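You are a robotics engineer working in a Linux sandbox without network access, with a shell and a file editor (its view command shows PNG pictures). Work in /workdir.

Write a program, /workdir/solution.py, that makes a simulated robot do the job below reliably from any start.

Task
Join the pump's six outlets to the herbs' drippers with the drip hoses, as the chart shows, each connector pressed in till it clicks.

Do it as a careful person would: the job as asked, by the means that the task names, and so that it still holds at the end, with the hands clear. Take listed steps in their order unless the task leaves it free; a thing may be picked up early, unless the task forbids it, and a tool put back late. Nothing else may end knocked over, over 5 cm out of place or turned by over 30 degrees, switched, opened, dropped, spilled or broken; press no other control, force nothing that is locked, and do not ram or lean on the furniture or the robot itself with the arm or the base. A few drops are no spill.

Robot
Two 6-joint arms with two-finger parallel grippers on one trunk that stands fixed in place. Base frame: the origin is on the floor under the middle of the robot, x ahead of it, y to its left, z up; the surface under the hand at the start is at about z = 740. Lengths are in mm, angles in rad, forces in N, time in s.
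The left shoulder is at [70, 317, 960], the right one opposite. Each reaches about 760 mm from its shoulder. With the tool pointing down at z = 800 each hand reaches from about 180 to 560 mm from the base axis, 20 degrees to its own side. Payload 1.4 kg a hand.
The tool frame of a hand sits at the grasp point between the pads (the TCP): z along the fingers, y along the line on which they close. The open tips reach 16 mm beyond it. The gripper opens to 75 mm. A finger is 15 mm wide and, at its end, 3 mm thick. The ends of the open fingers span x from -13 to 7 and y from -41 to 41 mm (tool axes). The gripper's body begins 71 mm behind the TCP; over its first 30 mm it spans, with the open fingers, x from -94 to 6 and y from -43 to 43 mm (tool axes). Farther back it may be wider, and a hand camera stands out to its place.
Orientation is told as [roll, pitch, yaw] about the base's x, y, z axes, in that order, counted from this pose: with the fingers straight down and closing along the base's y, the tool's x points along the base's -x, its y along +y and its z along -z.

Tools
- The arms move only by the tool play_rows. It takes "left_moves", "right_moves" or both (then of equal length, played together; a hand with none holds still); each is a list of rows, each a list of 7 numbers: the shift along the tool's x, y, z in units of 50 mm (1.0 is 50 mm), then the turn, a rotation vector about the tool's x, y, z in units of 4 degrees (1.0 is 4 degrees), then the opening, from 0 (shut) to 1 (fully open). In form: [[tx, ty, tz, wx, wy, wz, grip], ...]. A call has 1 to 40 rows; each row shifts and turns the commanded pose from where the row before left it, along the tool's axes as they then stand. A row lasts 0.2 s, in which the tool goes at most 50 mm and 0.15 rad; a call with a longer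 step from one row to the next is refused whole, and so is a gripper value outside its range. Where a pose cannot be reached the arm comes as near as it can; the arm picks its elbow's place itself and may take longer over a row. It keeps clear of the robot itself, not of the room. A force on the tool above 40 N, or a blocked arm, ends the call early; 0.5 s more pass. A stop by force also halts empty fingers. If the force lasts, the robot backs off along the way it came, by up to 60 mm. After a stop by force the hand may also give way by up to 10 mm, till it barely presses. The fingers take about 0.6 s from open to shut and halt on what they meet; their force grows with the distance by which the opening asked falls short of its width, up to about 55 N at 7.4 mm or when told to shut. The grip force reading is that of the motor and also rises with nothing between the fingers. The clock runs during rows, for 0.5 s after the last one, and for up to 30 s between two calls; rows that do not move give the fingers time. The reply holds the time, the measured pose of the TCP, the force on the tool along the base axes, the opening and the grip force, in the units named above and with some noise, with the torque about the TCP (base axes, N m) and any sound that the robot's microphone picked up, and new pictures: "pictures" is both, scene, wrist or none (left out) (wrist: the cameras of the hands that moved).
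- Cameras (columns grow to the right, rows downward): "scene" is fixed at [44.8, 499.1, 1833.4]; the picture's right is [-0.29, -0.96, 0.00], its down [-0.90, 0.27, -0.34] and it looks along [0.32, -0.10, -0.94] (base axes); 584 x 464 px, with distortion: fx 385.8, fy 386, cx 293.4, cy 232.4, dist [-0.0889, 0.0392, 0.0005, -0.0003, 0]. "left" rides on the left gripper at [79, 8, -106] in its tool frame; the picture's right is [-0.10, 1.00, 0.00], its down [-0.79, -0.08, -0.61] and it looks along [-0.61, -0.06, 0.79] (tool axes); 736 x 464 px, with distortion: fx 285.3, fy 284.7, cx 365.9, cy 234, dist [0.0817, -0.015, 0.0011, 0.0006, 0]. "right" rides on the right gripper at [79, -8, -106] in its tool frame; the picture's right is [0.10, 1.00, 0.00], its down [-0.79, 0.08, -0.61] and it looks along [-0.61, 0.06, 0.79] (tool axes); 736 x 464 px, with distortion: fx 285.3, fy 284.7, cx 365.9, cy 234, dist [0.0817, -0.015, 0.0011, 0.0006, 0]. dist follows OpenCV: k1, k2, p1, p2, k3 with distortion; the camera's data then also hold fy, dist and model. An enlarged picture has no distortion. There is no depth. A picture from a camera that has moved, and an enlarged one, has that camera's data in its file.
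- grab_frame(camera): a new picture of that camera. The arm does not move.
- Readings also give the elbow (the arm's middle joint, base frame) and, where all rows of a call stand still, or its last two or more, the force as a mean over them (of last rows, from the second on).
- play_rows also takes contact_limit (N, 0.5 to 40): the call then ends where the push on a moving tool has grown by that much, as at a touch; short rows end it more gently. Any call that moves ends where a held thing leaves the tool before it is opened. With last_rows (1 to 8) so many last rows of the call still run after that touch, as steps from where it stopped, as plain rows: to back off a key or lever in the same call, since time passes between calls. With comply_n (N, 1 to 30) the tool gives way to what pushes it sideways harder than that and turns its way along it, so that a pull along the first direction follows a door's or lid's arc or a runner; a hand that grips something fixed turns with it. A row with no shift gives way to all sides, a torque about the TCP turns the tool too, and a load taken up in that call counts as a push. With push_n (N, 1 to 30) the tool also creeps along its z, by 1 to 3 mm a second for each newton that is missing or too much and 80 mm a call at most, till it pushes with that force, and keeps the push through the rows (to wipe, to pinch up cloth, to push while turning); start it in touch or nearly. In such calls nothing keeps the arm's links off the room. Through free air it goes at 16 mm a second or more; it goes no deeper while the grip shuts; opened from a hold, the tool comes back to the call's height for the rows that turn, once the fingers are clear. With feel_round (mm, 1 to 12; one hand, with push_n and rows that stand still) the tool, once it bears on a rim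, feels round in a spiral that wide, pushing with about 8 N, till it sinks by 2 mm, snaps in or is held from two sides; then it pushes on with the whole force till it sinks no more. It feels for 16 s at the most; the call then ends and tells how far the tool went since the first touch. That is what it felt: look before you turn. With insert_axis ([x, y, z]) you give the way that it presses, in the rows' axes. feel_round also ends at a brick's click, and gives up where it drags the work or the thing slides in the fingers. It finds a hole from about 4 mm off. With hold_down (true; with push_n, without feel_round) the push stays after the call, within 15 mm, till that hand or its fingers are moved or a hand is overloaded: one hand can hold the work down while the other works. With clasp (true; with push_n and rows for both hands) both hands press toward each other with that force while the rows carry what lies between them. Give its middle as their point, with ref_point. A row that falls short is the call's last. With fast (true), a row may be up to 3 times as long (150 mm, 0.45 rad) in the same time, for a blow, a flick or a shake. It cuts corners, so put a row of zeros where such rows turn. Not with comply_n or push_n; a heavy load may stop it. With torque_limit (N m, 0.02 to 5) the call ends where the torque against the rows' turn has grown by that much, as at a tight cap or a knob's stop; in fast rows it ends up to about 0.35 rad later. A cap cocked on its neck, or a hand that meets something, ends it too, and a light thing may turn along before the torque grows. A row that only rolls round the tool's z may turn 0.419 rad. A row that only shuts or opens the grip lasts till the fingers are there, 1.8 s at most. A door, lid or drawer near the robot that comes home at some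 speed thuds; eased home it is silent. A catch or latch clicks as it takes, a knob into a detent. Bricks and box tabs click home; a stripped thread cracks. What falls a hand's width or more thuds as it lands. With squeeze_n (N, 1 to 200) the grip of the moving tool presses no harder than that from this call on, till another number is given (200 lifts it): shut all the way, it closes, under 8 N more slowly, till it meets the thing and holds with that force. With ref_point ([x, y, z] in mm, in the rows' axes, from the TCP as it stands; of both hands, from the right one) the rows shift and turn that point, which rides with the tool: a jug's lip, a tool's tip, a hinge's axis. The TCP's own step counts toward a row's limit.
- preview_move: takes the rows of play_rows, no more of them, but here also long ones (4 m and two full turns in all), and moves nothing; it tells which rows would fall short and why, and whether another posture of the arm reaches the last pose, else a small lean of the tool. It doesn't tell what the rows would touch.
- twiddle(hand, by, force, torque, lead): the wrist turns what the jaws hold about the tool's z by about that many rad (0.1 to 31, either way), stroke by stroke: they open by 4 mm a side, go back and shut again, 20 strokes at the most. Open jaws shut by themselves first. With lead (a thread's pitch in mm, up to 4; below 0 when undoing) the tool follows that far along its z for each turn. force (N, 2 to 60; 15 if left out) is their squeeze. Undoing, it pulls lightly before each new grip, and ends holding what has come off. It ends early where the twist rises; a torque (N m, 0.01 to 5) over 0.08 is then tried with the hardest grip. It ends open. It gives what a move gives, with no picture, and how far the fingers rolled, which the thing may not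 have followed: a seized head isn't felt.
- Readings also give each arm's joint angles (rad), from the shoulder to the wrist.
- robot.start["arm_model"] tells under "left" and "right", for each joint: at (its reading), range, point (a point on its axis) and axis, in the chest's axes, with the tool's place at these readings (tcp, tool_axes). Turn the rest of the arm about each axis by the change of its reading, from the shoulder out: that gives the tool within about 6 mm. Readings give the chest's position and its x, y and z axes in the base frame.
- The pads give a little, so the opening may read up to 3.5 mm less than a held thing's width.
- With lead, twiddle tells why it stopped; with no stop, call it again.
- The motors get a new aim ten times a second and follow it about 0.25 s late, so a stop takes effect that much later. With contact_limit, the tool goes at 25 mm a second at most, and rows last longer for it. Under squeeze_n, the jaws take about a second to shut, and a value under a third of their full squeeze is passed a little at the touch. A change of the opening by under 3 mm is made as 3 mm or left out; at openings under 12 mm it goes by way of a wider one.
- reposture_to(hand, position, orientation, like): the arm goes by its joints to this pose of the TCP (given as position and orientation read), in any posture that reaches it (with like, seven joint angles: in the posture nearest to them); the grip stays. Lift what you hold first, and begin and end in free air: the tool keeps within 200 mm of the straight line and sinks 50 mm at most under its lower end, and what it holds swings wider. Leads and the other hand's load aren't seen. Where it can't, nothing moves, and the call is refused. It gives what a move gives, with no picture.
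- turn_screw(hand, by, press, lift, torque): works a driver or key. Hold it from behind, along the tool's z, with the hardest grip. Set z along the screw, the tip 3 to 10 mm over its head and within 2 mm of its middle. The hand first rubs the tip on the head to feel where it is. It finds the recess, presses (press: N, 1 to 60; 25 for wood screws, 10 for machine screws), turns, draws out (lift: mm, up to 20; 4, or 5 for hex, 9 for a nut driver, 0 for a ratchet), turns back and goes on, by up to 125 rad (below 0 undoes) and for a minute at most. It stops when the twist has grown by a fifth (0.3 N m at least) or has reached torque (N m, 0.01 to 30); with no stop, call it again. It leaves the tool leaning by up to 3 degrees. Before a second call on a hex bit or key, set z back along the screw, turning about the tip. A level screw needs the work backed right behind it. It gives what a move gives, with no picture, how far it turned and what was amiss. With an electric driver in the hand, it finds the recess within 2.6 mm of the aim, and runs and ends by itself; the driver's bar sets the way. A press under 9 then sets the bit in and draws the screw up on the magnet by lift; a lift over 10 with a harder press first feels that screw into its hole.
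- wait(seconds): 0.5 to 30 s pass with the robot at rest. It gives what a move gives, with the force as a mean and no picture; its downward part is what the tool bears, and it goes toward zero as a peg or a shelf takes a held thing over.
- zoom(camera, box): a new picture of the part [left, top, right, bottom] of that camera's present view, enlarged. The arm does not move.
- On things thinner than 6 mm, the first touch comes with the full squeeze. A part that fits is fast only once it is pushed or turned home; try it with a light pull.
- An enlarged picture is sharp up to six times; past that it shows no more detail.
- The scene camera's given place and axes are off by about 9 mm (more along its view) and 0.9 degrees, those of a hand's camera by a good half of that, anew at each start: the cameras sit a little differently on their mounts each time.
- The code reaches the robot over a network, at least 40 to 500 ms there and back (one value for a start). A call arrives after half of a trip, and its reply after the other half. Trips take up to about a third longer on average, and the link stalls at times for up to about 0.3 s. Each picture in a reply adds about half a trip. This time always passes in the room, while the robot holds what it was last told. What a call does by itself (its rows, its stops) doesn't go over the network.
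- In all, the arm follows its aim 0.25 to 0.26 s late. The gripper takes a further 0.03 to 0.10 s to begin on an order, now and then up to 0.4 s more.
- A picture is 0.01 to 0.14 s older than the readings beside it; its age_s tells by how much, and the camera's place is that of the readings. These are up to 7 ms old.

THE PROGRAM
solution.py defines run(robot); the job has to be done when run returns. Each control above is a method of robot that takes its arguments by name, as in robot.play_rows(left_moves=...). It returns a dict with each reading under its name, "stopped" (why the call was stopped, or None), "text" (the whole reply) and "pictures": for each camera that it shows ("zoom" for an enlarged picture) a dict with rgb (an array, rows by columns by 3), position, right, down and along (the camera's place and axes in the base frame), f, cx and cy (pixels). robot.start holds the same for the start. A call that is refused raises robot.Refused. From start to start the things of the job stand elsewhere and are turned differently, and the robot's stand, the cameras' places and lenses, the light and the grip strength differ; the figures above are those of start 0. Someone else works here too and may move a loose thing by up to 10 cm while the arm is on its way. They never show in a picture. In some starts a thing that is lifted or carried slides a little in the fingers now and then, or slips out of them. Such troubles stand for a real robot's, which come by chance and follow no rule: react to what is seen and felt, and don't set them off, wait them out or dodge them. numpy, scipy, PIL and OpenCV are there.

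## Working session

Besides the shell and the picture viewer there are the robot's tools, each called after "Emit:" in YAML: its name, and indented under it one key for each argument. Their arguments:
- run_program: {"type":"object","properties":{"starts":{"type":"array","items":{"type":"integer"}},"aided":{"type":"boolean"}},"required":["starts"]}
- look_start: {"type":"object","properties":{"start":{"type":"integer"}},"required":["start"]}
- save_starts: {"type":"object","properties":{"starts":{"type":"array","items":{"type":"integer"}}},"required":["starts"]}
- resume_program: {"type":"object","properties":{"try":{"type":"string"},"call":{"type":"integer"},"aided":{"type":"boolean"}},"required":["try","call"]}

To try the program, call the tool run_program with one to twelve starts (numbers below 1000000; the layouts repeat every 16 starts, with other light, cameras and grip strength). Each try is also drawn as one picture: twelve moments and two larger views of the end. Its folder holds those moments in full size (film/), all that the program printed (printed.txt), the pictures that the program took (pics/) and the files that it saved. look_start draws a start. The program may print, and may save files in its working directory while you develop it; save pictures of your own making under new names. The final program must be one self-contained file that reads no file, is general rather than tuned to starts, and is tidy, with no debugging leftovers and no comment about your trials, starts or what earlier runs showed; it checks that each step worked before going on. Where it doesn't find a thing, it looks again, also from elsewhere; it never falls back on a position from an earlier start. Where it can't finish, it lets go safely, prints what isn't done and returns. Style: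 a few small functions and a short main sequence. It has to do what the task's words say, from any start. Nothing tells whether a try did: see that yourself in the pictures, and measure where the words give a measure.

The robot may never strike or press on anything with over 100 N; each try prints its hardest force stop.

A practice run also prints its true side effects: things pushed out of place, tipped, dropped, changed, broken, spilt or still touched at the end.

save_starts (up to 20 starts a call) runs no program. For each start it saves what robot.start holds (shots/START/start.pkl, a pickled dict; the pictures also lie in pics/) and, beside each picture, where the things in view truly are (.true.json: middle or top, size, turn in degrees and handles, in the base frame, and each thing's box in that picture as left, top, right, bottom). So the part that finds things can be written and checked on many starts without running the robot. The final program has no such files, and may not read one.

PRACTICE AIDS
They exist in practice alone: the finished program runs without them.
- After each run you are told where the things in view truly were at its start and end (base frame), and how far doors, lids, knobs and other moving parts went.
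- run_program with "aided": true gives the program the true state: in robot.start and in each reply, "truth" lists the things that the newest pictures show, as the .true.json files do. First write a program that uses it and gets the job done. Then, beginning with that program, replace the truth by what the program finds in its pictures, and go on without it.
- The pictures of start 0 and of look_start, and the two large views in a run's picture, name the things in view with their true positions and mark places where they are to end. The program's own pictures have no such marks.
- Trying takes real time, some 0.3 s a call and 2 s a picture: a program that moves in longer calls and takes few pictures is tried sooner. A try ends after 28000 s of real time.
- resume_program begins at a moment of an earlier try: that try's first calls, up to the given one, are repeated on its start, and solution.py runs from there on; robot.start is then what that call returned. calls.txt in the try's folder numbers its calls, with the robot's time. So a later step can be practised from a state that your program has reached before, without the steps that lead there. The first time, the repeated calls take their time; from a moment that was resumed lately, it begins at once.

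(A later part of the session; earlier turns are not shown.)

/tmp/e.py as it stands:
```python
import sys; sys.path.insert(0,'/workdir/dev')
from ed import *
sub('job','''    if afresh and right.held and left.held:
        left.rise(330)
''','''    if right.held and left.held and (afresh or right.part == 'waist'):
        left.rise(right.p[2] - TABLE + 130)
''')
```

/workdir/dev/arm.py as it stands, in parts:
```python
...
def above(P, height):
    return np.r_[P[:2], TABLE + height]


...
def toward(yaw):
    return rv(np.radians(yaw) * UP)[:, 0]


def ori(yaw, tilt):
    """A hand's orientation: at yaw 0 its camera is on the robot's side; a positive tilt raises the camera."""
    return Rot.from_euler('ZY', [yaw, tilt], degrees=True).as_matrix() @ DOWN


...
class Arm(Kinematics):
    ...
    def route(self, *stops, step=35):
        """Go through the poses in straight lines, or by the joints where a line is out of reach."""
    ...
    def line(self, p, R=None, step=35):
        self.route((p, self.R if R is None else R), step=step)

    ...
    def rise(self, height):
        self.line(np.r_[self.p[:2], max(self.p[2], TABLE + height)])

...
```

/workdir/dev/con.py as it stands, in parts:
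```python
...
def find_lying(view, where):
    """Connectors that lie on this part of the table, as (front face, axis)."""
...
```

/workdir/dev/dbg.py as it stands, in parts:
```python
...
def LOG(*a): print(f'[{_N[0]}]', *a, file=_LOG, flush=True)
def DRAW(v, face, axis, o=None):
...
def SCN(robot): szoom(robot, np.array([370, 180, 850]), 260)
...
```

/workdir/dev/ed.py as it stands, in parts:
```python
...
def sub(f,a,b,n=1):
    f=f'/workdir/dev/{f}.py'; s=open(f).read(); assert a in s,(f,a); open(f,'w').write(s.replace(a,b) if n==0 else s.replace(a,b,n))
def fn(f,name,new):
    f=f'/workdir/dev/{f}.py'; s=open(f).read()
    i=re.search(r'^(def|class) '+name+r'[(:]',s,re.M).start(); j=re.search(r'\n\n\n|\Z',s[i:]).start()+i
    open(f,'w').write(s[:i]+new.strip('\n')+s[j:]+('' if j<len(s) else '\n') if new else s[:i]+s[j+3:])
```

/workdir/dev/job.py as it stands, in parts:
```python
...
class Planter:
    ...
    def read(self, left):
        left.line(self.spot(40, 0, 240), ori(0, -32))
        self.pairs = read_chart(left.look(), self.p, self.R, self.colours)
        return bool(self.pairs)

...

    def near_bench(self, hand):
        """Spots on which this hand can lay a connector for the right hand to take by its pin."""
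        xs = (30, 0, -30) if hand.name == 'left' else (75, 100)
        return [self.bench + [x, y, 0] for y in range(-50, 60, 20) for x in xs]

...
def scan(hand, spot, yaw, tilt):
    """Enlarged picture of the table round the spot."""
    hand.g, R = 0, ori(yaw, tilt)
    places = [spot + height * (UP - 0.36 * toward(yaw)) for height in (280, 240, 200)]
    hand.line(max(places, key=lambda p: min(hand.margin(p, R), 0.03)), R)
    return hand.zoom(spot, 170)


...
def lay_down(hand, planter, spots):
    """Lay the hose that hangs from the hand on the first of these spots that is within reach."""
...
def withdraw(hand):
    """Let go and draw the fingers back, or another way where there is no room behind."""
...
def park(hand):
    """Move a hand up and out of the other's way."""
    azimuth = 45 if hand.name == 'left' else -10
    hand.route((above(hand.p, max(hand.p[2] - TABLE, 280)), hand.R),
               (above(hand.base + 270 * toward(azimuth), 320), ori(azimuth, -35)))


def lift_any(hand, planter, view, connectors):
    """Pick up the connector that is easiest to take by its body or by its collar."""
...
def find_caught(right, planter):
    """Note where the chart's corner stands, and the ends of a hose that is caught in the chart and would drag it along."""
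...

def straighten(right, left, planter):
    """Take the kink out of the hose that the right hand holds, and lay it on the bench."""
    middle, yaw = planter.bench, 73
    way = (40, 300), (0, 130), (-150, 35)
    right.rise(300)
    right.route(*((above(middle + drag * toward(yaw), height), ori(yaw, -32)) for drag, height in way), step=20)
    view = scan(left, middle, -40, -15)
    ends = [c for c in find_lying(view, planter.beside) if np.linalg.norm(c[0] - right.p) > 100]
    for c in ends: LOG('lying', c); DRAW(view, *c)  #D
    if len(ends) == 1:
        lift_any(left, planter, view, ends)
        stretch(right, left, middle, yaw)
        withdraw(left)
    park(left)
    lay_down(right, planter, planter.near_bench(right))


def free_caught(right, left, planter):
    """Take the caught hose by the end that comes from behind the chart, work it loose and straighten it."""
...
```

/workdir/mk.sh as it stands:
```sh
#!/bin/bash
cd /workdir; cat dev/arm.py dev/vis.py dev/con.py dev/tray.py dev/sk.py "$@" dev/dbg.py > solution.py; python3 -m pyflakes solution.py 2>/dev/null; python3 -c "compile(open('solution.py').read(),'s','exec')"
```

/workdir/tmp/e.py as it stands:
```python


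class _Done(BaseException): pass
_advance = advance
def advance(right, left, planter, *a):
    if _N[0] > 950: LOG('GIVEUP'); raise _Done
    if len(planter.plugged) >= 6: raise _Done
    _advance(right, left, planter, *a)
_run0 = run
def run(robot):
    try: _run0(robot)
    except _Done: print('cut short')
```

```bash
cd /workdir; cat dev/arm.py; cat dev/ed.py; cat dev/t58.py dev/t59.py; cat dev/t14.py
```

```text
"""Join the pump's six outlets to the herbs' drippers as the chart shows.

A connector can only be pressed home when it is held from behind, and it cannot be picked off the table that way. So the
right hand picks each connector up by its pin and holds it out, and the left hand takes it from behind and plugs it in.

A pose is (position, rotation matrix); a connector is (middle of its body's front face, direction of its pin).
Lengths are in mm; yaw and tilt are in degrees.
"""
from contextlib import suppress
from functools import cached_property
from itertools import product

import cv2
import numpy as np
from scipy.ndimage import gaussian_filter1d
from scipy.optimize import least_squares, linear_sum_assignment
from scipy.spatial.transform import Rotation as Rot

TABLE = 740.0
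UP = np.array([0.0, 0.0, 1.0])
DOWN = np.diag([-1.0, 1.0, -1.0])
# In the tool frame: the fingertips' corner on the camera's side; the camera and the corners of the gripper's body.
CORNER = np.array([7.0, 0, 16])
BULK = np.array([(88, 0, -118), (-94, 43, -71), (-94, -43, -71), (6, 43, -71), (6, -43, -71), (-44, 45, -166), (-44, -45, -166)])
# How far each joint gives under load, in rad per N mm.
GIVE = 1e-6 * np.array([3.6, 3.6, 4.2, 50, 50, 50])
# Rings (place along the axis, radius) of a connector's body, pin and collar.
SHAPE = [np.array(part) for part in ([(-24, 6.3), (-23.3, 7), (-0.7, 7), (0, 6.3)],
                                     [(0, 2.5), (8.8, 2.5), (11, 1.7)],
                                     [(-32, 2.8), (-24, 4.0)])]
# The openings that the gripper reads with each kind of hold on a connector.
GIRTH = {'pin': (2.4, 5.5), 'rear': (10, 15), 'waist': (1, 17)}
# The angle between the fingers and a connector that they hold from behind.
SLANT = 18
# How far a hose's free end trails behind a hand that drags it over the table.
TAUT = 183
# Mouths of the six outlets and the six drippers, each from left to right, in the planter's frame (back, left, up).
SOCKETS = np.array([(0, 100 - 40 * k, 0) for k in range(6)] + [(73.5, 165 - 66 * k, 21.5) for k in range(6)])
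# The order in which the pots, counted from the left, get their hoses: a joined hose tends to fall across the next pot.
ORDER = 0, 2, 1, 4, 3, 5


class Trouble(Exception):
    """A step did not work."""


# ---- Geometry

def rv(vector):
    return Rot.from_rotvec(vector).as_matrix()


def rlog(R):
    return Rot.from_matrix(R).as_rotvec()


def unit(vector):
    return np.asarray(vector, float) / np.linalg.norm(vector)


def above(P, height):
    return np.r_[P[:2], TABLE + height]


def heading(vector):
    return np.degrees(np.arctan2(vector[1], vector[0]))


def toward(yaw):
    return rv(np.radians(yaw) * UP)[:, 0]


def ori(yaw, tilt):
    """A hand's orientation: at yaw 0 its camera is on the robot's side; a positive tilt raises the camera."""
    return Rot.from_euler('ZY', [yaw, tilt], degrees=True).as_matrix() @ DOWN


def chance(size):
    """A little noise for a choice, so that a second try goes differently."""
    return np.random.uniform(0, size)


# ---- Moving the arms

class Kinematics:
    """An arm's joint angles and poses, from the robot's own model of it."""

    def __init__(self, model, chest):
        points, axes, q = np.array(model['point']) + chest, np.array(model['axis']), np.array(model['at'])
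        wrist = points[6] + axes[6] * (axes[6] @ (points[5] - points[6]))
        self.sign, self.base = np.sign(axes[0, 2]), np.r_[points[0, :2], points[1, 2]]
        self.shoulder = np.linalg.norm(points[1] - self.base)
        self.links = [np.linalg.norm(link) for link in (points[3] - points[1], points[4] - points[3], wrist - points[4])]
        self.crank = q[1] + q[3] - np.arccos((points[4, 2] - points[3, 2]) / self.links[1])
        self.wrist = np.array(model['tool_axes']) @ (wrist - np.array(model['tcp']) - chest)
        self.low, self.high = np.delete(np.array(model['range']), 2, 0).T

    def fk(self, q):
        slopes, azimuth = np.array([q[1], q[1] + q[2] - self.crank, q[1] + q[2] + q[3]]), rv(UP * self.sign * q[0])
        R = azimuth @ Rot.from_euler('YXZ', [slopes[2], self.sign * (q[4] - np.pi / 2), self.sign * q[5]]).as_matrix()
        wrist = self.base + azimuth @ [self.shoulder + np.sin(slopes) @ self.links, 0, np.cos(slopes) @ self.links]
        return wrist - R @ self.wrist, R

    def ik(self, p, R):
        upper, fore, last = self.links
        wrist = p + R @ self.wrist - self.base
        azimuth = np.arctan2(wrist[1], wrist[0])
        pitch, yaw, roll = Rot.from_matrix(rv(-UP * azimuth) @ R).as_euler('YXZ')
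        pitch %= 2 * np.pi
        r, z = np.hypot(*wrist[:2]) - self.shoulder - last * np.sin(pitch), wrist[2] - last * np.cos(pitch)
        bend = np.arccos(np.clip((r * r + z * z - upper ** 2 - fore ** 2) / (2 * upper * fore), -1, 1))
        lift, elbow = np.arctan2(r, z) - np.arctan2(fore * np.sin(bend), upper + fore * np.cos(bend)), bend + self.crank
        return np.array([self.sign * azimuth, lift, elbow, pitch - lift - elbow, np.pi / 2 + self.sign * yaw, self.sign * roll])

    def margin(self, p, R):
        """How far, in rad, the joints stay from their limits in this pose."""
        q = self.ik(np.asarray(p, float), R)
        return min((q - self.low).min(), (self.high - q).min(), q[2] - self.crank - 0.3)


class Arm(Kinematics):
    """An arm with its commanded pose (p, R) and opening (g), its measured pose (pm, Rm) and the connector that it holds."""

    def __init__(self, robot, name):
        super().__init__(robot.start['arm_model'][name], np.array(robot.start['chest position']))
        self.robot, self.name, self.other = robot, name, None
        self.read(robot.start)
        self.p, self.R, self.g = self.pm, self.Rm, self.width
        self.lens = View(robot.start['pictures'].get(name) or robot.grab_frame(camera=name)['pictures'][name])
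        self.lens.pos, self.lens.R = self.Rm.T @ (self.lens.pos - self.pm), self.Rm.T @ self.lens.R
        self.offset, self.tint = np.zeros(3), 1.0
        self.held, self.part, self.curl, self.heard = None, None, False, ''

    def read(self, reply):
        self.pm = np.array(reply[self.name + '_position'])
        self.Rm = Rot.from_euler('xyz', reply[self.name + '_orientation']).as_matrix() @ DOWN
        self.width, self.force = reply[self.name + '_grip_width'], np.array(reply[self.name + '_force'])

    def row(self, p, R):
        """The row that takes the commanded pose here."""
        row = np.r_[self.R.T @ (p - self.p) / 50, np.degrees(rlog(self.R.T @ R)) / 4, np.clip(self.g / 75, 0, 1)]
        self.p, self.R = p, R
        return row.tolist()

    def take_up_drift(self, share):
        """Keep the record of the commanded pose near the readings: by this share, and by all that no load explains."""
        def part(error, most, slack):
            excess = 1 - slack / max(np.linalg.norm(error), slack) if np.linalg.norm(self.force) < 5 else 0
            return np.clip(share * error, -most, most) + excess * error
        self.p = self.p + part(self.pm - self.p, 1.5, 9)
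        self.R = rv(part(rlog(self.Rm @ self.R.T), 0.005, 0.04)) @ self.R

    def lags(self):
        """Whether the hand is well away from its commanded place."""
        return np.linalg.norm(self.pm - self.p) > 15

    def within_reach(self, p, R):
        """This pose, with the hand turned as far as it takes to reach it."""
        for _ in range(40):
            q = self.ik(p, R)
            if self.margin(p, R) > 0.02:
                break
            q[3:] = np.clip(q, self.low + 0.04, self.high - 0.04)[3:]
            q[3] -= 0.03 * (q[2] < self.crank + 0.32)
            R = self.fk(q)[1]
        return p, R

    def route(self, *stops, step=35):
        """Go through the poses in straight lines, or by the joints where a line is out of reach."""
        poses = [(self.p, self.R)]
        for stop in stops:
            stop = self.within_reach(*stop)
            leg = straight(poses[-1], stop, row_count(poses[-1], stop, step))
            if min(self.margin(*pose) for pose in leg) < 0.02 < self.margin(*stop):
                a, b = self.ik(*poses[-1]), self.ik(*stop)
                leg = [self.fk(q) for q in np.linspace(a, b, int(np.abs(b - a).sum() / 0.07) + 2)]
            poses += leg
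        play({self: poses[1:]})

    def line(self, p, R=None, step=35):
        self.route((p, self.R if R is None else R), step=step)

    def room(self, p, R):
        """How far the hand and its camera stay from the robot's own platform and shoulder."""
        x, y, z = (p + BULK @ R.T).T
        return min(np.max([x - 180, z - 890, np.abs(y) - 450], 0).min(), np.hypot(x[0] - self.base[0], y[0] - self.base[1]) - 85)

    def settle(self, p, R=None, step=35, within=0.8):
        """Go to the pose and make up for what the soft joints leave of the way."""
        self.line(p, R, step)
        for gain in (0, 0.5, 0.5):
            if np.linalg.norm(self.pm - p) < within:
                break
            play({self: [(self.p + gain * (p - self.pm) + 0.15 * k * UP, self.R) for k in (1, 2, 3, 2, 1, 0)]})

    def rise(self, height):
        self.line(np.r_[self.p[:2], max(self.p[2], TABLE + height)])

    def clasp(self, face, axis, part):
        """Shut the fingers on this part of a connector."""
        held = self.to_tool(face, axis)
        LOG('clasp', part, held)  #D
        with suppress(Trouble):
            self.grip(0)
        if not GIRTH[part][0] < self.width < GIRTH[part][1]:
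            raise Trouble(f'the {self.name} hand missed the {part} of a connector')
        self.held, self.part = held, part

    def grip(self, g):
        self.g = g
        if g:
            self.held = None
        play({self: [(self.p, self.R)] * 2})

    def look(self):
        return View(self.robot.grab_frame(camera=self.name)['pictures'][self.name], self.Rm @ self.offset, self.tint)

    def zoom(self, P, radius):
        """Enlarged picture of what lies within this radius of P."""
        X = self.Rm.T @ (P - self.pm) - self.offset
        size = np.array(self.lens.rgb.shape[1::-1])
        half = size * np.clip(radius * self.lens.f[1] / ((X - self.lens.pos) @ self.lens.R[:, 2]) / size[1], 1 / 12, 0.45)
        mid = np.clip(self.lens.project(X), half, size - half)
        reply = self.robot.zoom(camera=self.name, box=[int(x) for x in np.r_[mid - half, mid + half]])
        if self.name + '_position' in reply:
            self.read(reply)
        return View(reply['pictures']['zoom'], self.Rm @ self.offset, self.tint)

    def to_tool(self, face, axis):
        return self.Rm.T @ (face - self.pm), self.Rm.T @ axis

    def to_base(self, face, axis):
        return self.pm + self.Rm @ face, self.Rm @ axis


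def row_count(a, b, step):
    return int(max(np.linalg.norm(b[0] - a[0]) / step, np.linalg.norm(rlog(a[1].T @ b[1])) / 0.12) - 1e-6) + 1


def straight(a, b, n):
    turn = rlog(a[1].T @ b[1])
    return [(a[0] + (b[0] - a[0]) * k / n, a[1] @ rv(turn * k / n)) for k in range(1, n + 1)]


def together(goals):
    """Move both hands to their poses at the same time."""
    goals = {hand: hand.within_reach(*goal) for hand, goal in goals.items()}
    n = max(row_count((hand.p, hand.R), goal, 30) for hand, goal in goals.items())
    play({hand: straight((hand.p, hand.R), goal, n) for hand, goal in goals.items()})


def play(plans):
    """Take each hand through its poses; raises Trouble if that is cut short or something is lost on the way."""
    first = next(iter(plans))
    for k in range(0, len(plans[first]), 40):
        moves = {hand.name + '_moves': [hand.row(*pose) for pose in poses[k:k + 40]] for hand, poses in plans.items()}
        try:
            reply = first.robot.play_rows(**moves)
        except first.robot.Refused as refusal:
            reply = {**first.robot.wait(seconds=0.5), 'stopped': str(refusal)}
        trouble = reply['stopped']
        for hand in (first, first.other):
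            hand.read(reply)
            hand.heard += str(reply.get('heard') or '')
            if reply['stopped'] or hand in plans and 'hand out of reach' in reply['text']:
                if hand.lags():
                    trouble = trouble or f'the {hand.name} hand fell short'
                hand.p, hand.R = hand.pm, hand.Rm
            hand.take_up_drift(0.2 if hand in plans and np.linalg.norm(hand.p - plans[hand][k][0]) > 60 else 0)
            if hand.held and hand.width < GIRTH[hand.part][0]:
                hand.held, trouble = None, f'a connector slipped from the {hand.name} hand'
        if trouble:
            raise Trouble(trouble)
import re
def sub(f,a,b,n=1):
    f=f'/workdir/dev/{f}.py'; s=open(f).read(); assert a in s,(f,a); open(f,'w').write(s.replace(a,b) if n==0 else s.replace(a,b,n))
def fn(f,name,new):
    f=f'/workdir/dev/{f}.py'; s=open(f).read()
    i=re.search(r'^(def|class) '+name+r'[(:]',s,re.M).start(); j=re.search(r'\n\n\n|\Z',s[i:]).start()+i
    open(f,'w').write(s[:i]+new.strip('\n')+s[j:]+('' if j<len(s) else '\n') if new else s[:i]+s[j+3:])
exec(open('/workdir/dev/t14.py').read().split("if __name__")[0])
for s in (514,531,501,504,508,509):
    L,R,pl=setup(s,'055'); print('bench',pl.bench)
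    for way in (73,77):
      P=lambda d,h=55:above(pl.bench+d*toward(way),h)
      print(way,'drag',[round(R.margin(P(d,h),ori(way,-32)),2) for d,h in((100,300),(60,255),(-100,170),(-200,35))],'R',[(round(R.margin(P(d),ori(way,-32)),2),round(R.room(P(d),ori(way,-32)))) for d in(-280,-300,-320)],'L',[(round(L.margin(P(d),ori(y,-10)),2),round(pl.room(P(d),ori(y,-10)))) for d in (130,) for y in(way,way-180)])
L,R,pl=setup(514,'055')
for t in (-90,-50,30): print(t,[round(R.margin(above(pl.bench+d*toward(75),h),ori(75+t,-32)),2) for d,h in((100,300),(60,255))])
import re,glob,os,sys
args=[]
for s in sys.argv[2:]:
    L=open(f'runs/{sys.argv[1]}_start{s}/log.txt',errors='ignore').read()
    n=int(re.search(r'\[(\d+)\] FREED',L)[1])
    sc=[int(x) for x in re.findall(r'\[(\d+)\] lying',L) if int(x)>n]
    sc=sorted(set(sc))
    args+=[f'{s}:{n+1}',f'{s}:{[x for x in sc if x>n+8][0]}']
os.system(f'python3 dev/cp.py {sys.argv[1]}_start{sys.argv[2]} 4 480 '+' '.join(args))
import os; os.environ['PARTS']='arm vis con tray sk job dbg'
exec(open('/workdir/dev/off.py').read())
import pickle
def setup(s,run='027'):
    st=pickle.load(open(f'/workdir/shots/{s%16}/start.pkl','rb'))
    class Rb: start=st
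    hs=[]
    for n in('left','right'):
        a=Arm.__new__(Arm); _init(a,Rb,n); hs.append(a)
    d=pickle.load(open(f'/workdir/runs/{run}_start{s}/state.pkl','rb'))
    pl=Planter.__new__(Planter); pl.__dict__=d['planter']
    for h in hs: h.offset,h.tint=d[h.name]
    return hs[0],hs[1],pl
if __name__=='__main__':
    L,R,pl=setup(9)
    print(L.L,L.w,L.r0,L.base,L.lo,L.hi,L.crank)
    for p in ([407.6,129.5,856.5],[418.6,151.9,864]):
        p=np.array(p);Ro=ori(64,35); W=p+Ro@L.w
        print(pl.room(p,Ro),(W-pl.origin)@pl.flat,np.degrees(L.ik(p,Ro)))
```

```bash
cd /workdir; cat dev/sk.py
```

```text
# ---- Taking hold of connectors

def calibrate(hand, poses):
    """Find the camera's true place on the hand from the fingertips, and its colour cast from the table."""
    hand.g, hand.offset, wood = 60, np.zeros(3), 0
    for k, pose in enumerate(poses):
        hand.line(*pose)
        view = hand.zoom(hand.pm + hand.Rm @ CORNER, 33)
        red, green, blue = cv2.split(blur(view.rgb, 0.8))
        wood = np.maximum(wood, red - 0.6 * blue)
        (a, b), thickness = find_fingertips(view, hand.pm, hand.Rm, wood)
        scale = (hand.width + 3.3) / (b[1] - a[1])
        LOG('fingertips', a, b, scale, scale * thickness)  #D
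        if k and abs(a[0] - b[0]) < 1.5 and abs(scale - 1) < 0.25 and np.abs(scale * thickness - 3.6).max() < 1:
            hand.offset = CORNER - scale * ((a + b) / 2 - hand.lens.pos) - hand.lens.pos
            hand.tint = np.clip((np.median((red - green)[(red > 90) & (red < 252) & (green > 0.68 * red)]) + 25) / 55, 0.75, 1.2)
            return
    raise Trouble('the fingertips are not to be seen')


def track(hand, face, axis, reach, rad=0.1):
    """Look closely at the connector that is expected here and return its pose."""
    for reach in (reach, reach + 18):
        view = hand.zoom(face - 11 * axis, 20 + reach)
        for guess in align(view, face, axis, reach):
            f, a, score = fit_connector(view, guess, axis, near(face, axis, reach / 2, rad))
            LOG('fit', f, a, 'moved', f - face, round(score, 2)); DRAW(view, f, a, getattr(view, 'dbg', None))  #D
            if score > 0.4:
                return f, a
    raise Trouble('a connector is not where it was')


def pin_pose(face, axis, tilt, gap=7):
    """Pose in which the fingers stand on the table beside the pin, gap mm before the body."""
    R, t = ori(heading(-axis), tilt), np.radians(tilt)
    ahead = 12.5 * np.cos(t) + (13 + 12.5 * np.sin(t)) * np.tan(np.radians(39) + t) + gap
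    return face + ahead * toward(heading(axis)) - 6.3 * UP - R @ CORNER, R


def waist_pose(face, axis, tilt, sense, back):
    """Pose in which the fingers stand beside a lying connector, so far behind its face."""
    R = ori(heading(sense * axis), tilt)
    return face - back * axis - 5 * UP - R @ [1.5, 0, 14], R


def rear_pose(face, axis, side):
    """Pose in which the fingers hold the body from behind."""
    y = unit(side - axis * (axis @ side))
    z = rv(-np.radians(SLANT) * y) @ axis
    R = np.c_[np.cross(y, z), y, z]
    return face - 8.5 * axis - R @ [1.5, 0, 16], R


def reach_down(hand, face, axis, grasp):
    """Bring the open fingers down round a lying connector, looking again on the way."""
    for height, reach in ((70, 35), (18, 10)):
        p, R = grasp(face, axis)
        hand.line(p + height * UP, R)
        face, axis = track(hand, face, axis, reach, 0.2)
    return face, axis


def touch_down(hand, p, R, beyond):
    """Lower the fingertips till they meet the table, at most so far beyond this pose; gives the hand's height."""
    hand.settle(p + 8 * UP, R, step=6, within=2.5)
    rest = np.clip(hand.force[2], -2, 1)
    with suppress(Trouble):
        while hand.force[2] < rest + 4.5 and hand.p[2] > p[2] - beyond:
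            hand.line(hand.p - 2.6 * UP, step=1.4)
    return hand.pm[2]


def pick_pin(hand, face, axis, tilt):
    """Pick up a lying connector by its pin; the hand comes up empty if the connector does not lie flat."""
    def skim(gap, height=2):
        p, R = pin_pose(face, axis, tilt, gap)
        return np.r_[p[:2], floor + height], R
    hand.g = 26
    face, axis = reach_down(hand, face, axis, lambda f, a: pin_pose(f, a, tilt))
    if axis[2] < -0.3:
        hand.line(hand.p + 50 * UP)
        return
    hand.g = 20
    floor = touch_down(hand, *pin_pose(face, axis, tilt), 9)
    hand.line(*skim(7), step=2)
    face, axis = track(hand, face, axis, 5)
    for gap in (7, 11):
        hand.settle(*skim(gap), step=2, within=2)
        hand.grip(9)
        if hand.width < 10.5:
            break
        hand.grip(16)
    hand.route(skim(gap - 8), skim(gap - 8, -1), step=1.5)
    hand.clasp(face, axis, 'pin')
    hand.line(hand.p + 40 * UP, step=15)


def pick_waist(hand, opening, face, axis, *grasp):
    """Pick up a lying connector from above."""
    hand.g = 28
    face, axis = reach_down(hand, face, axis, lambda f, a: waist_pose(f, a, *grasp))
    hand.g = opening
    touch_down(hand, *waist_pose(face, axis, *grasp), 0)
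    hand.clasp(face, axis, 'waist')
    hand.line(hand.p + 40 * UP, step=15)


def take_rear(hand, face, axis, side):
    """Take the body of a connector from behind, looking again on the way."""
    hand.g = 36
    for back, reach in ((70, 50), (30, 12), (0, 5), (0, 5)):
        p, R = rear_pose(face, axis, side)
        hand.settle(p - back * R @ [-0.3, 0, 1], R, step=35 if back > 40 else 10, within=1.5 + back)
        face, axis = track(hand, face, axis, reach)
    hand.clasp(face, axis, 'rear')


def hand_over(right, left):
    """The left hand takes the connector that the right one holds out by its pin."""
    face, axis = right.to_base(*right.held)
    take_rear(left, face, axis, right.Rm[:, 1])
    right.grip(22)
    away = right.p + 25 * axis - 15 * right.R[:, 2]
    right.route((away, right.R), (away - 50 * right.R[:, 2], right.R), step=20)


# ---- Plugging a connector in

def upright(hand, up, yaw):
    """Orientation in which the held connector points straight down."""
    axis = hand.held[1]
    R = ori(yaw, -np.degrees(np.arctan2(axis[0], axis[2])))
    return rv(np.cross(R @ axis, -up)) @ R


def pin_tip(hand):
    return hand.held[0] + 11 * hand.held[1]


def pin_place(hand):
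    return hand.pm + hand.Rm @ pin_tip(hand)


def steer(hand, p, R=None, step=35):
    """Move the held connector; raises Trouble if its hose holds the hand back."""
    hand.line(p, R, step)
    if hand.lags():
        raise Trouble('a hose is taut')


def look_at_pin(hand, mouth):
    """Enlarged picture of the held connector and the socket below it."""
    face, axis = hand.to_base(*hand.held)
    return hand.zoom((face - 10 * axis + mouth) / 2, 13 + 0.4 * np.linalg.norm(face - 10 * axis - mouth))


def pin_shows(hand, view):
    """Whether the end of the held connector's pin is in sight, as orange as its body."""
    face, axis = hand.to_base(*hand.held)
    across = unit(np.cross(view.pos - face, axis))
    pin, body = (plane(face + radius * np.cross(axis, across), axis, across, along, (-0.7, 0, 0.7))
                 for radius, along in ((2.2, (7, 7.5, 8)), (7, (-8, -6, -4))))
    a, b = (view.sample(part).mean((0, 1)) + 3 for part in (pin, body))
    return view.sample(pin, view.orange).mean() > 0.65 and np.linalg.norm(a / a.sum() - b / b.sum()) < 0.145


def refit(hand, view, slides=(0,)):
    """Note how the connector sits in the fingers; gives what it hides in the picture."""
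    face, axis = hand.to_base(*hand.held)
    fits = [fit_connector(view, face + slide * axis, axis, near(face, axis, 2, 0.02), gripped=True) for slide in slides]
    face, axis, score = max(fits, key=lambda fit: fit[2])
    LOG('held', hand.to_tool(face, axis), score); DRAW(view, face, axis)  #D
    if score > 0.25:
        hand.held = hand.to_tool(face, axis)
    return cv2.dilate(silhouette(view, *hand.to_base(*hand.held)), np.ones((7, 7)))


def hover(hand, mouth, R, yaw, reach):
    """Bring the pin over the socket; gives the mouth's place and how the socket looks."""
    up = R[:, 2]
    for height, sweep, enough in ((22, 0, 1), (7, 0, 0.72), (7, 15, 0.62), (7, 24, 0.5)):
        turn = upright(hand, up, yaw)
        p = mouth - turn @ pin_tip(hand)
        if sweep:
            hand.route(*((p + 3 * up + min(sweep, a / 15) * R @ toward(yaw + 90 + a), turn) for a in range(0, 631, 30)), step=8)
        steer(hand, p + height * up, turn, step=height)
        view = look_at_pin(hand, mouth)
        hidden = refit(hand, view, (0, -4, 4, 8))
        found, score = find_socket(view, mouth, R, reach, hidden)
        LOG('socket', mouth, found - mouth, score); RING(view, found, up)  #D
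        if score > min(enough, 0.68):
            mouth = found
        if score > enough:
            return mouth, top_patch(view, mouth, R, 50, 0.2, hidden)
    raise Trouble('a socket is not to be seen')


def centre(hand, mouth, up):
    """Let the pin down to just over the mouth, steering it by the readings."""
    for _ in range(9):
        off = pin_place(hand) - mouth
        miss, low = off - up * (up @ off), up @ off < 2
        if low and np.linalg.norm(miss) < 0.6:
            break
        steer(hand, hand.p - (0.35 if low else 0.7) * miss + up * np.clip(1.3 - up @ off, -0.3 if low else -2, 0.6))
    LOG('poke from', pin_place(hand) - mouth, hand.force)  #D


class Push:
    """A push on the held connector that keeps its pin on a straight line although the joints give."""

    def __init__(self, hand, up):
        self.hand, self.up, self.q = hand, up, hand.ik(hand.p, hand.R)
        self.stroke, self.load, self.touch = 0, 0, pin_place(hand)
        self.give = GIVE * [(self.height(self.q + dq) - self.height(self.q)) / 1e-4 for dq in 1e-4 * np.eye(6)]

    def height(self, q):
        p, R = self.hand.fk(q)
        return self.up @ (p + R @ pin_tip(self.hand))

    def sag(self, load):
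        """How far the joints give under this load."""
        return self.height(self.q) - self.height(self.q - load * self.give)

    def go(self, stroke, load):
        """Aim so far below the starting point, bracing the joints for the load that is expected."""
        p, R = self.hand.fk(self.q - load * self.give)
        self.hand.line(p + self.up * (self.sag(load) - stroke), R, step=3)
        if self.load < 1.5:
            self.touch = pin_place(self.hand)
        self.stroke, self.load = stroke, max(0, self.hand.force @ self.up - 1)

    def clicks(self, limit):
        """Push on up to this load; tells whether the click was heard."""
        for _ in range(16):
            if self.load < (13 if 'snap' in self.hand.heard else limit):
                self.go(self.stroke + (2.5 if self.load < 20 else 1.5), self.load + np.clip(self.load - 3, -self.load, 2))
        LOG('poke to', limit, round(self.stroke, 1), self.hand.force, self.hand.heard)  #D
        return 'snap' in self.hand.heard

    def wiggle(self):
        """Twist the connector to and fro and press it round in a small circle, which frees a pin that jams."""
        hand, lever = self.hand, self.hand.pm - pin_place(self.hand)
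        def pose(phase):
            twist = rv(0.14 * np.sin(np.radians(2 * phase)) * self.up)
            return hand.p + twist @ lever - lever + 2 * toward(phase), twist @ hand.R
        hand.route(*map(pose, range(30, 361, 30)), (hand.p, hand.R))
        self.load = max(0, hand.force @ self.up - 1)
        LOG('wiggled', hand.force, hand.heard)  #D

    def relax(self):
        for _ in range(5):
            if self.load > 3:
                self.go(self.stroke - max(2, 0.7 * self.sag(self.load)), 0)
        LOG('poke rest', round(self.stroke, 1), self.hand.force)  #D


def seat(hand, push, mouth):
    """Press a pin home till it clicks; between presses, a new grip lets the connector right itself."""
    up = push.up
    for limit in (16, 18, 20, 23, 26, 20, 29):
        if not push.clicks(limit):
            push.wiggle()
            push.clicks(limit)
        push.relax()
        if 'snap' in hand.heard:
            break
        face = hand.to_base(*hand.held)[0]
        face += up * max(up @ (mouth - face), -0.5)
        LOG('regrip above mouth', up @ (hand.to_base(*hand.held)[0] - mouth))  #D
        hand.grip(21)
        hand.settle(*rear_pose(face, -up, hand.R[:, 1]), step=2, within=1.5)
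        hand.clasp(face, -up, 'rear')
        push = Push(hand, up)


def find_hole(hand, mouth, R, yaw, reach):
    """Set the held connector's pin into the socket; gives the push that is under way."""
    up, hand.heard = R[:, 2], ''
    mouth, looks = hover(hand, mouth, R, yaw, reach)
    for _ in range(8):
        centre(hand, mouth, up)
        push = Push(hand, up)
        if push.clicks(8):
            return push
        view, depth = look_at_pin(hand, mouth), up @ (mouth - pin_place(hand))
        if depth > 3 and not pin_shows(hand, view):
            return push
        hidden = refit(hand, view)
        place, score = summit(correlate(*top_patch(view, pin_place(hand), R, 85, 0.2, hidden), *looks))
        LOG('poke missed', push.touch - mouth, pin_place(hand) - mouth, 0.2 * place, score); RING(view, pin_place(hand) + 0.2 * R @ place, up)  #D
        if depth > 5.5 and score < 0.8:
            return push
        if score > (0.75 if np.linalg.norm(0.2 * place) > 3 else 0.5):
            aside = 0.85 * ((push.touch - mouth) @ R + 0.2 * place)
            mouth = mouth + R @ [*aside[:2], up @ (pin_place(hand) - mouth) + min(push.load, 10) / 4]
        push.go(-5.5, 0)
    raise Trouble('a pin did not find its hole')


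def pull_out(hand, up):
    """Draw the held connector out of its socket; where the planter comes along instead, set it down and let go."""
    pull, hand.heard = Push(hand, up), ''
    for stroke in range(4, 25, 4):
        pull.go(-stroke, min(0, hand.force @ up))
        LOG('pull', stroke, hand.force, hand.pm, hand.heard)  #D
    if 'pop' not in hand.heard and hand.force @ up < -5:
        pull.go(0, 0)
        hand.grip(22)
        raise Trouble('a connector does not come out of its socket')
```

```bash
cd /workdir; python3 dev/t59.py 056 531 291 499 402 370 514 2>&1 | tail -3; sed -n 285,300p dev/job.py
```

```text
    if right.curl:
        descent = [(above(spot, 325), ori(0, -30)), (above(spot, 300), ori(0, -30)), (above(spot, 195), ori(yaw, 35))]
    else:
        descent = [(above(spot + [0, 50, 0], height), ori(turn, -SLANT)) for height, turn in ((330, 0), (325, -50), (160, -50))]
    return descent + drags(spot, yaw)


def free_end(before, view, where):
    """The connector that has come to lie on the table between two pictures; None unless it is beyond doubt."""
    others = find_lying(before, where)
    new = [c for c in find_lying(view, where) if has_changed(before, view, *c)]
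    for c in new: LOG('seen', c, litter(view, c[0] + 16 * c[1], 13, c), [(int(np.linalg.norm(o[0] - c[0])), int(has_changed(before, view, *o))) for o in others]); DRAW(view, *c)  #D
    if len(new) == 1 and all(np.linalg.norm(c[0] - new[0][0]) > (110 if has_changed(before, view, *c) else 36) for c in others):
        return new[0]
    return None
```

View /workdir/tmp/m.jpg

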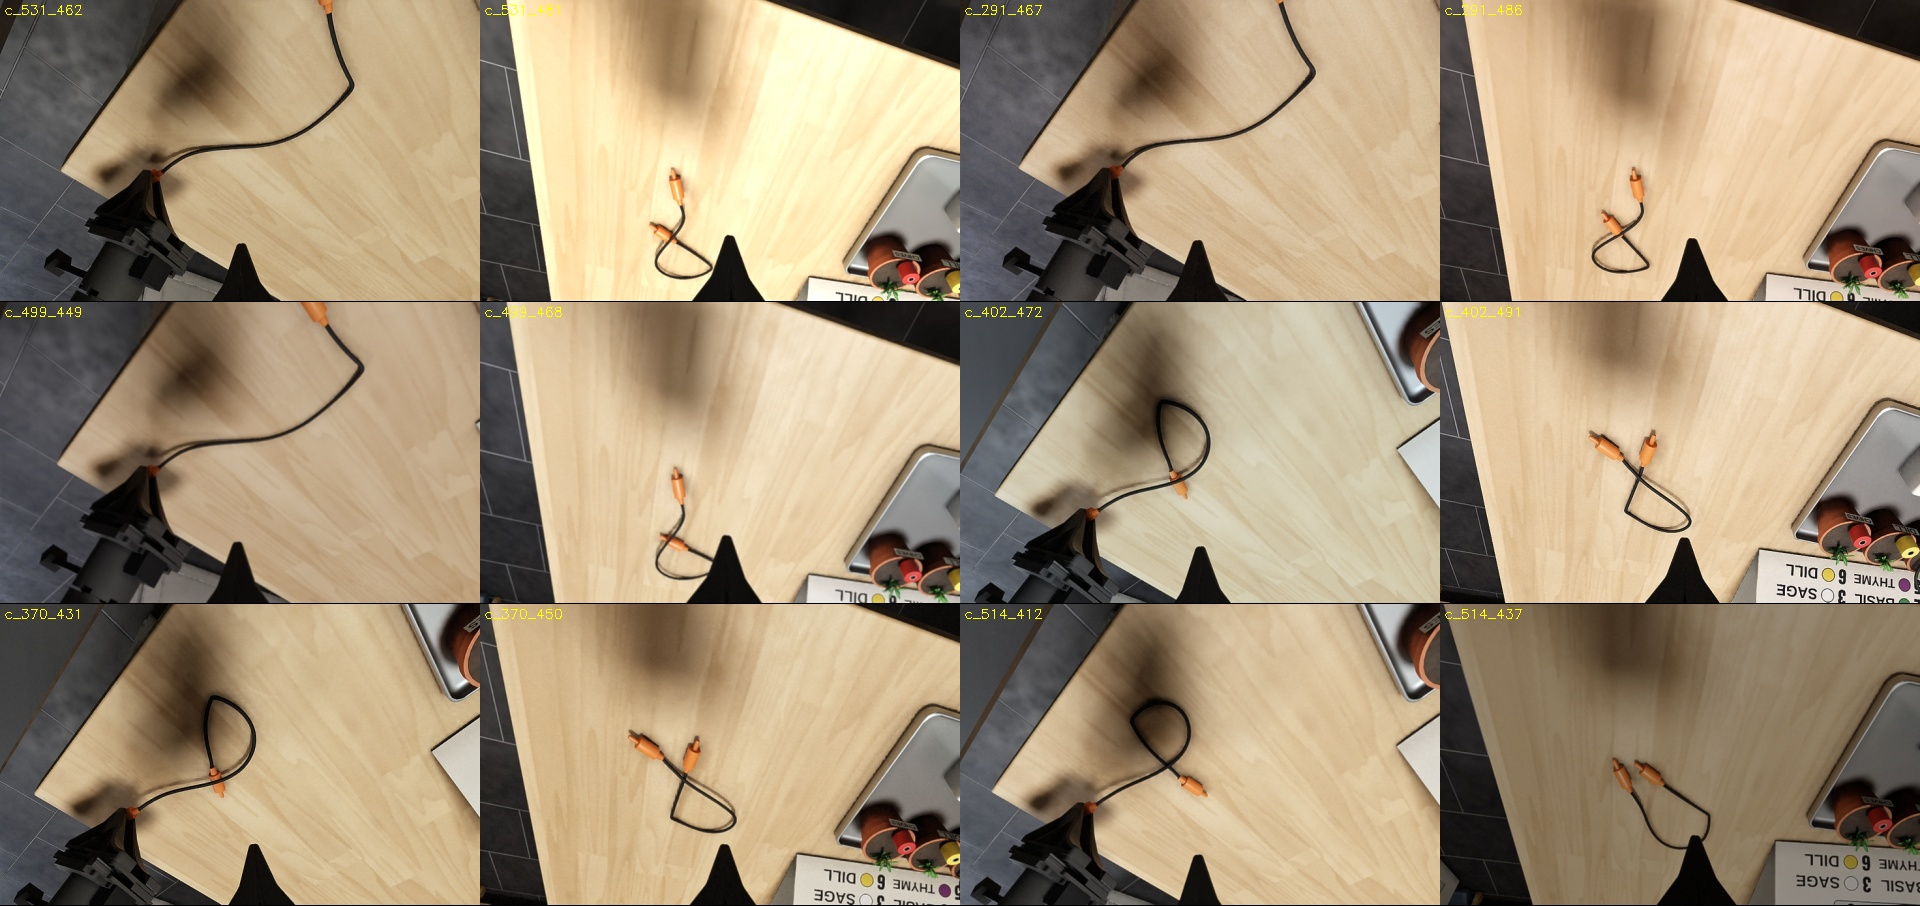

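```bash
cd /workdir; mkdir -p dev/old/v56; cp dev/{arm,vis,con,tray,sk,job}.py dev/old/v56/; cat > tmp/p63.py <<'EOF'
exec(open('/workdir/dev/ed.py').read())
fn('job','stretch','''
def trail(right, left, planter, turn):
    """The right hand trails its hose over the bench, and the left one picks up the free end if that lies clear."""
    way = (100, 300, turn), (60, 255, turn), (-100, 170, 0), (-200, 35, 0)
    right.rise(300)
    right.route(*((planter.across(drag, height), ori(ACROSS + yaw, -32)) for drag, height, yaw in way), step=20)
    view = scan(left, planter.bench + [-30, 50, 0], -40, -15)
    ends = [c for c in find_lying(view, planter.beside) if np.linalg.norm(c[0] - right.p) > 140]
    LOG('TRAIL', turn, len(ends))  #D
    for c in ends: LOG('lying', c); DRAW(view, *c)  #D
    if len(ends) == 1:
        with suppress(Trouble):
            lift_any(left, planter, view, ends)


def stretch(right, left, planter):
    """Pull the hose taut between the two hands, in line with both of its connectors."""
    left.line(planter.across(130, 55), ori(ACROSS if left.held[1][0] < 0 else ACROSS - 180, -10), step=20)
    for distance in range(210, 311, 10):
        right.line(planter.across(-distance, 55))
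        LOG('STRETCH', distance, right.force @ toward(ACROSS), np.linalg.norm(right.pm - left.pm))  #D
        if right.force @ toward(ACROSS) > 12:
            break
    SCN(left.robot)  #D
    right.line(planter.across(-170, 55))
''')
fn('job','straighten','''
def straighten(right, left, planter):
    """Take the kink out of the hose that the right hand holds, and lay it on the bench."""
    for turn in (0, -50, 30, -25):
        if right.held and not left.held:
            withdraw(left)
            park(left)
            trail(right, left, planter, turn)
    if right.held and left.held:
        stretch(right, left, planter)
    withdraw(left)
    park(left)
    if right.held:
        lay_down(right, planter, planter.near_bench(right))
''')
sub('job','''    withdraw(left)
    park(left)
    if planter.caught:
        find_caught(right, planter)
    else:
''','''        withdraw(left)
        park(left)
        find_caught(right, planter)
    else:
''')
sub('job','''    def near_bench(self, hand):''','''    def across(self, distance, height):
        """A place over the line that crosses the bench from the right hand's side to the left one's."""
        return above(self.bench + distance * toward(ACROSS), height)

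    def near_bench(self, hand):''')
sub('arm','''# Mouths of the six''','''# The direction in which the two hands can stretch a hose between them.
ACROSS = 75
# Mouths of the six''')
EOF
python3 tmp/p63.py; sed -i 's/_N\[0\] > 950/_N[0] > 800/' tmp/e.py; ./mk.sh dev/job.py tmp/e.py; sed -n '/^def trail/,/^def recover/p' dev/job.py
```

```text
def trail(right, left, planter, turn):
    """The right hand trails its hose over the bench, and the left one picks up the free end if that lies clear."""
    way = (100, 300, turn), (60, 255, turn), (-100, 170, 0), (-200, 35, 0)
    right.rise(300)
    right.route(*((planter.across(drag, height), ori(ACROSS + yaw, -32)) for drag, height, yaw in way), step=20)
    view = scan(left, planter.bench + [-30, 50, 0], -40, -15)
    ends = [c for c in find_lying(view, planter.beside) if np.linalg.norm(c[0] - right.p) > 140]
    LOG('TRAIL', turn, len(ends))  #D
    for c in ends: LOG('lying', c); DRAW(view, *c)  #D
    if len(ends) == 1:
        with suppress(Trouble):
            lift_any(left, planter, view, ends)


def stretch(right, left, planter):
    """Pull the hose taut between the two hands, in line with both of its connectors."""
    left.line(planter.across(130, 55), ori(ACROSS if left.held[1][0] < 0 else ACROSS - 180, -10), step=20)
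    for distance in range(210, 311, 10):
        right.line(planter.across(-distance, 55))
        LOG('STRETCH', distance, right.force @ toward(ACROSS), np.linalg.norm(right.pm - left.pm))  #D
        if right.force @ toward(ACROSS) > 12:
            break
    SCN(left.robot)  #D
    right.line(planter.across(-170, 55))


def straighten(right, left, planter):
    """Take the kink out of the hose that the right hand holds, and lay it on the bench."""
    for turn in (0, -50, 30, -25):
        if right.held and not left.held:
            withdraw(left)
            park(left)
            trail(right, left, planter, turn)
    if right.held and left.held:
        stretch(right, left, planter)
    withdraw(left)
    park(left)
    if right.held:
        lay_down(right, planter, planter.near_bench(right))


def free_caught(right, left, planter):
    """Take the caught hose by the end that comes from behind the chart, work it loose and straighten it."""
    face, axis = min(planter.caught, key=lambda c: planter.local(c[0])[1])
    planter.tugs += 1
    with suppress(Trouble):
        pick_waist(right, 28, face, axis, -32, -1, 12)
        work_loose(right, left, planter, planter.spot(*planter.corner) + right.pm - face)
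        planter.caught = []
    if planter.caught:
        with suppress(Trouble):
            if right.held:
                right.line(above(right.pm + 50 * planter.flat[:, 1], 28))
        withdraw(right)
        withdraw(left)
        park(left)
        find_caught(right, planter)
    else:
        LOG('FREED')  #D
        straighten(right, left, planter)


def recover(right, left, planter, tethered, afresh):
```

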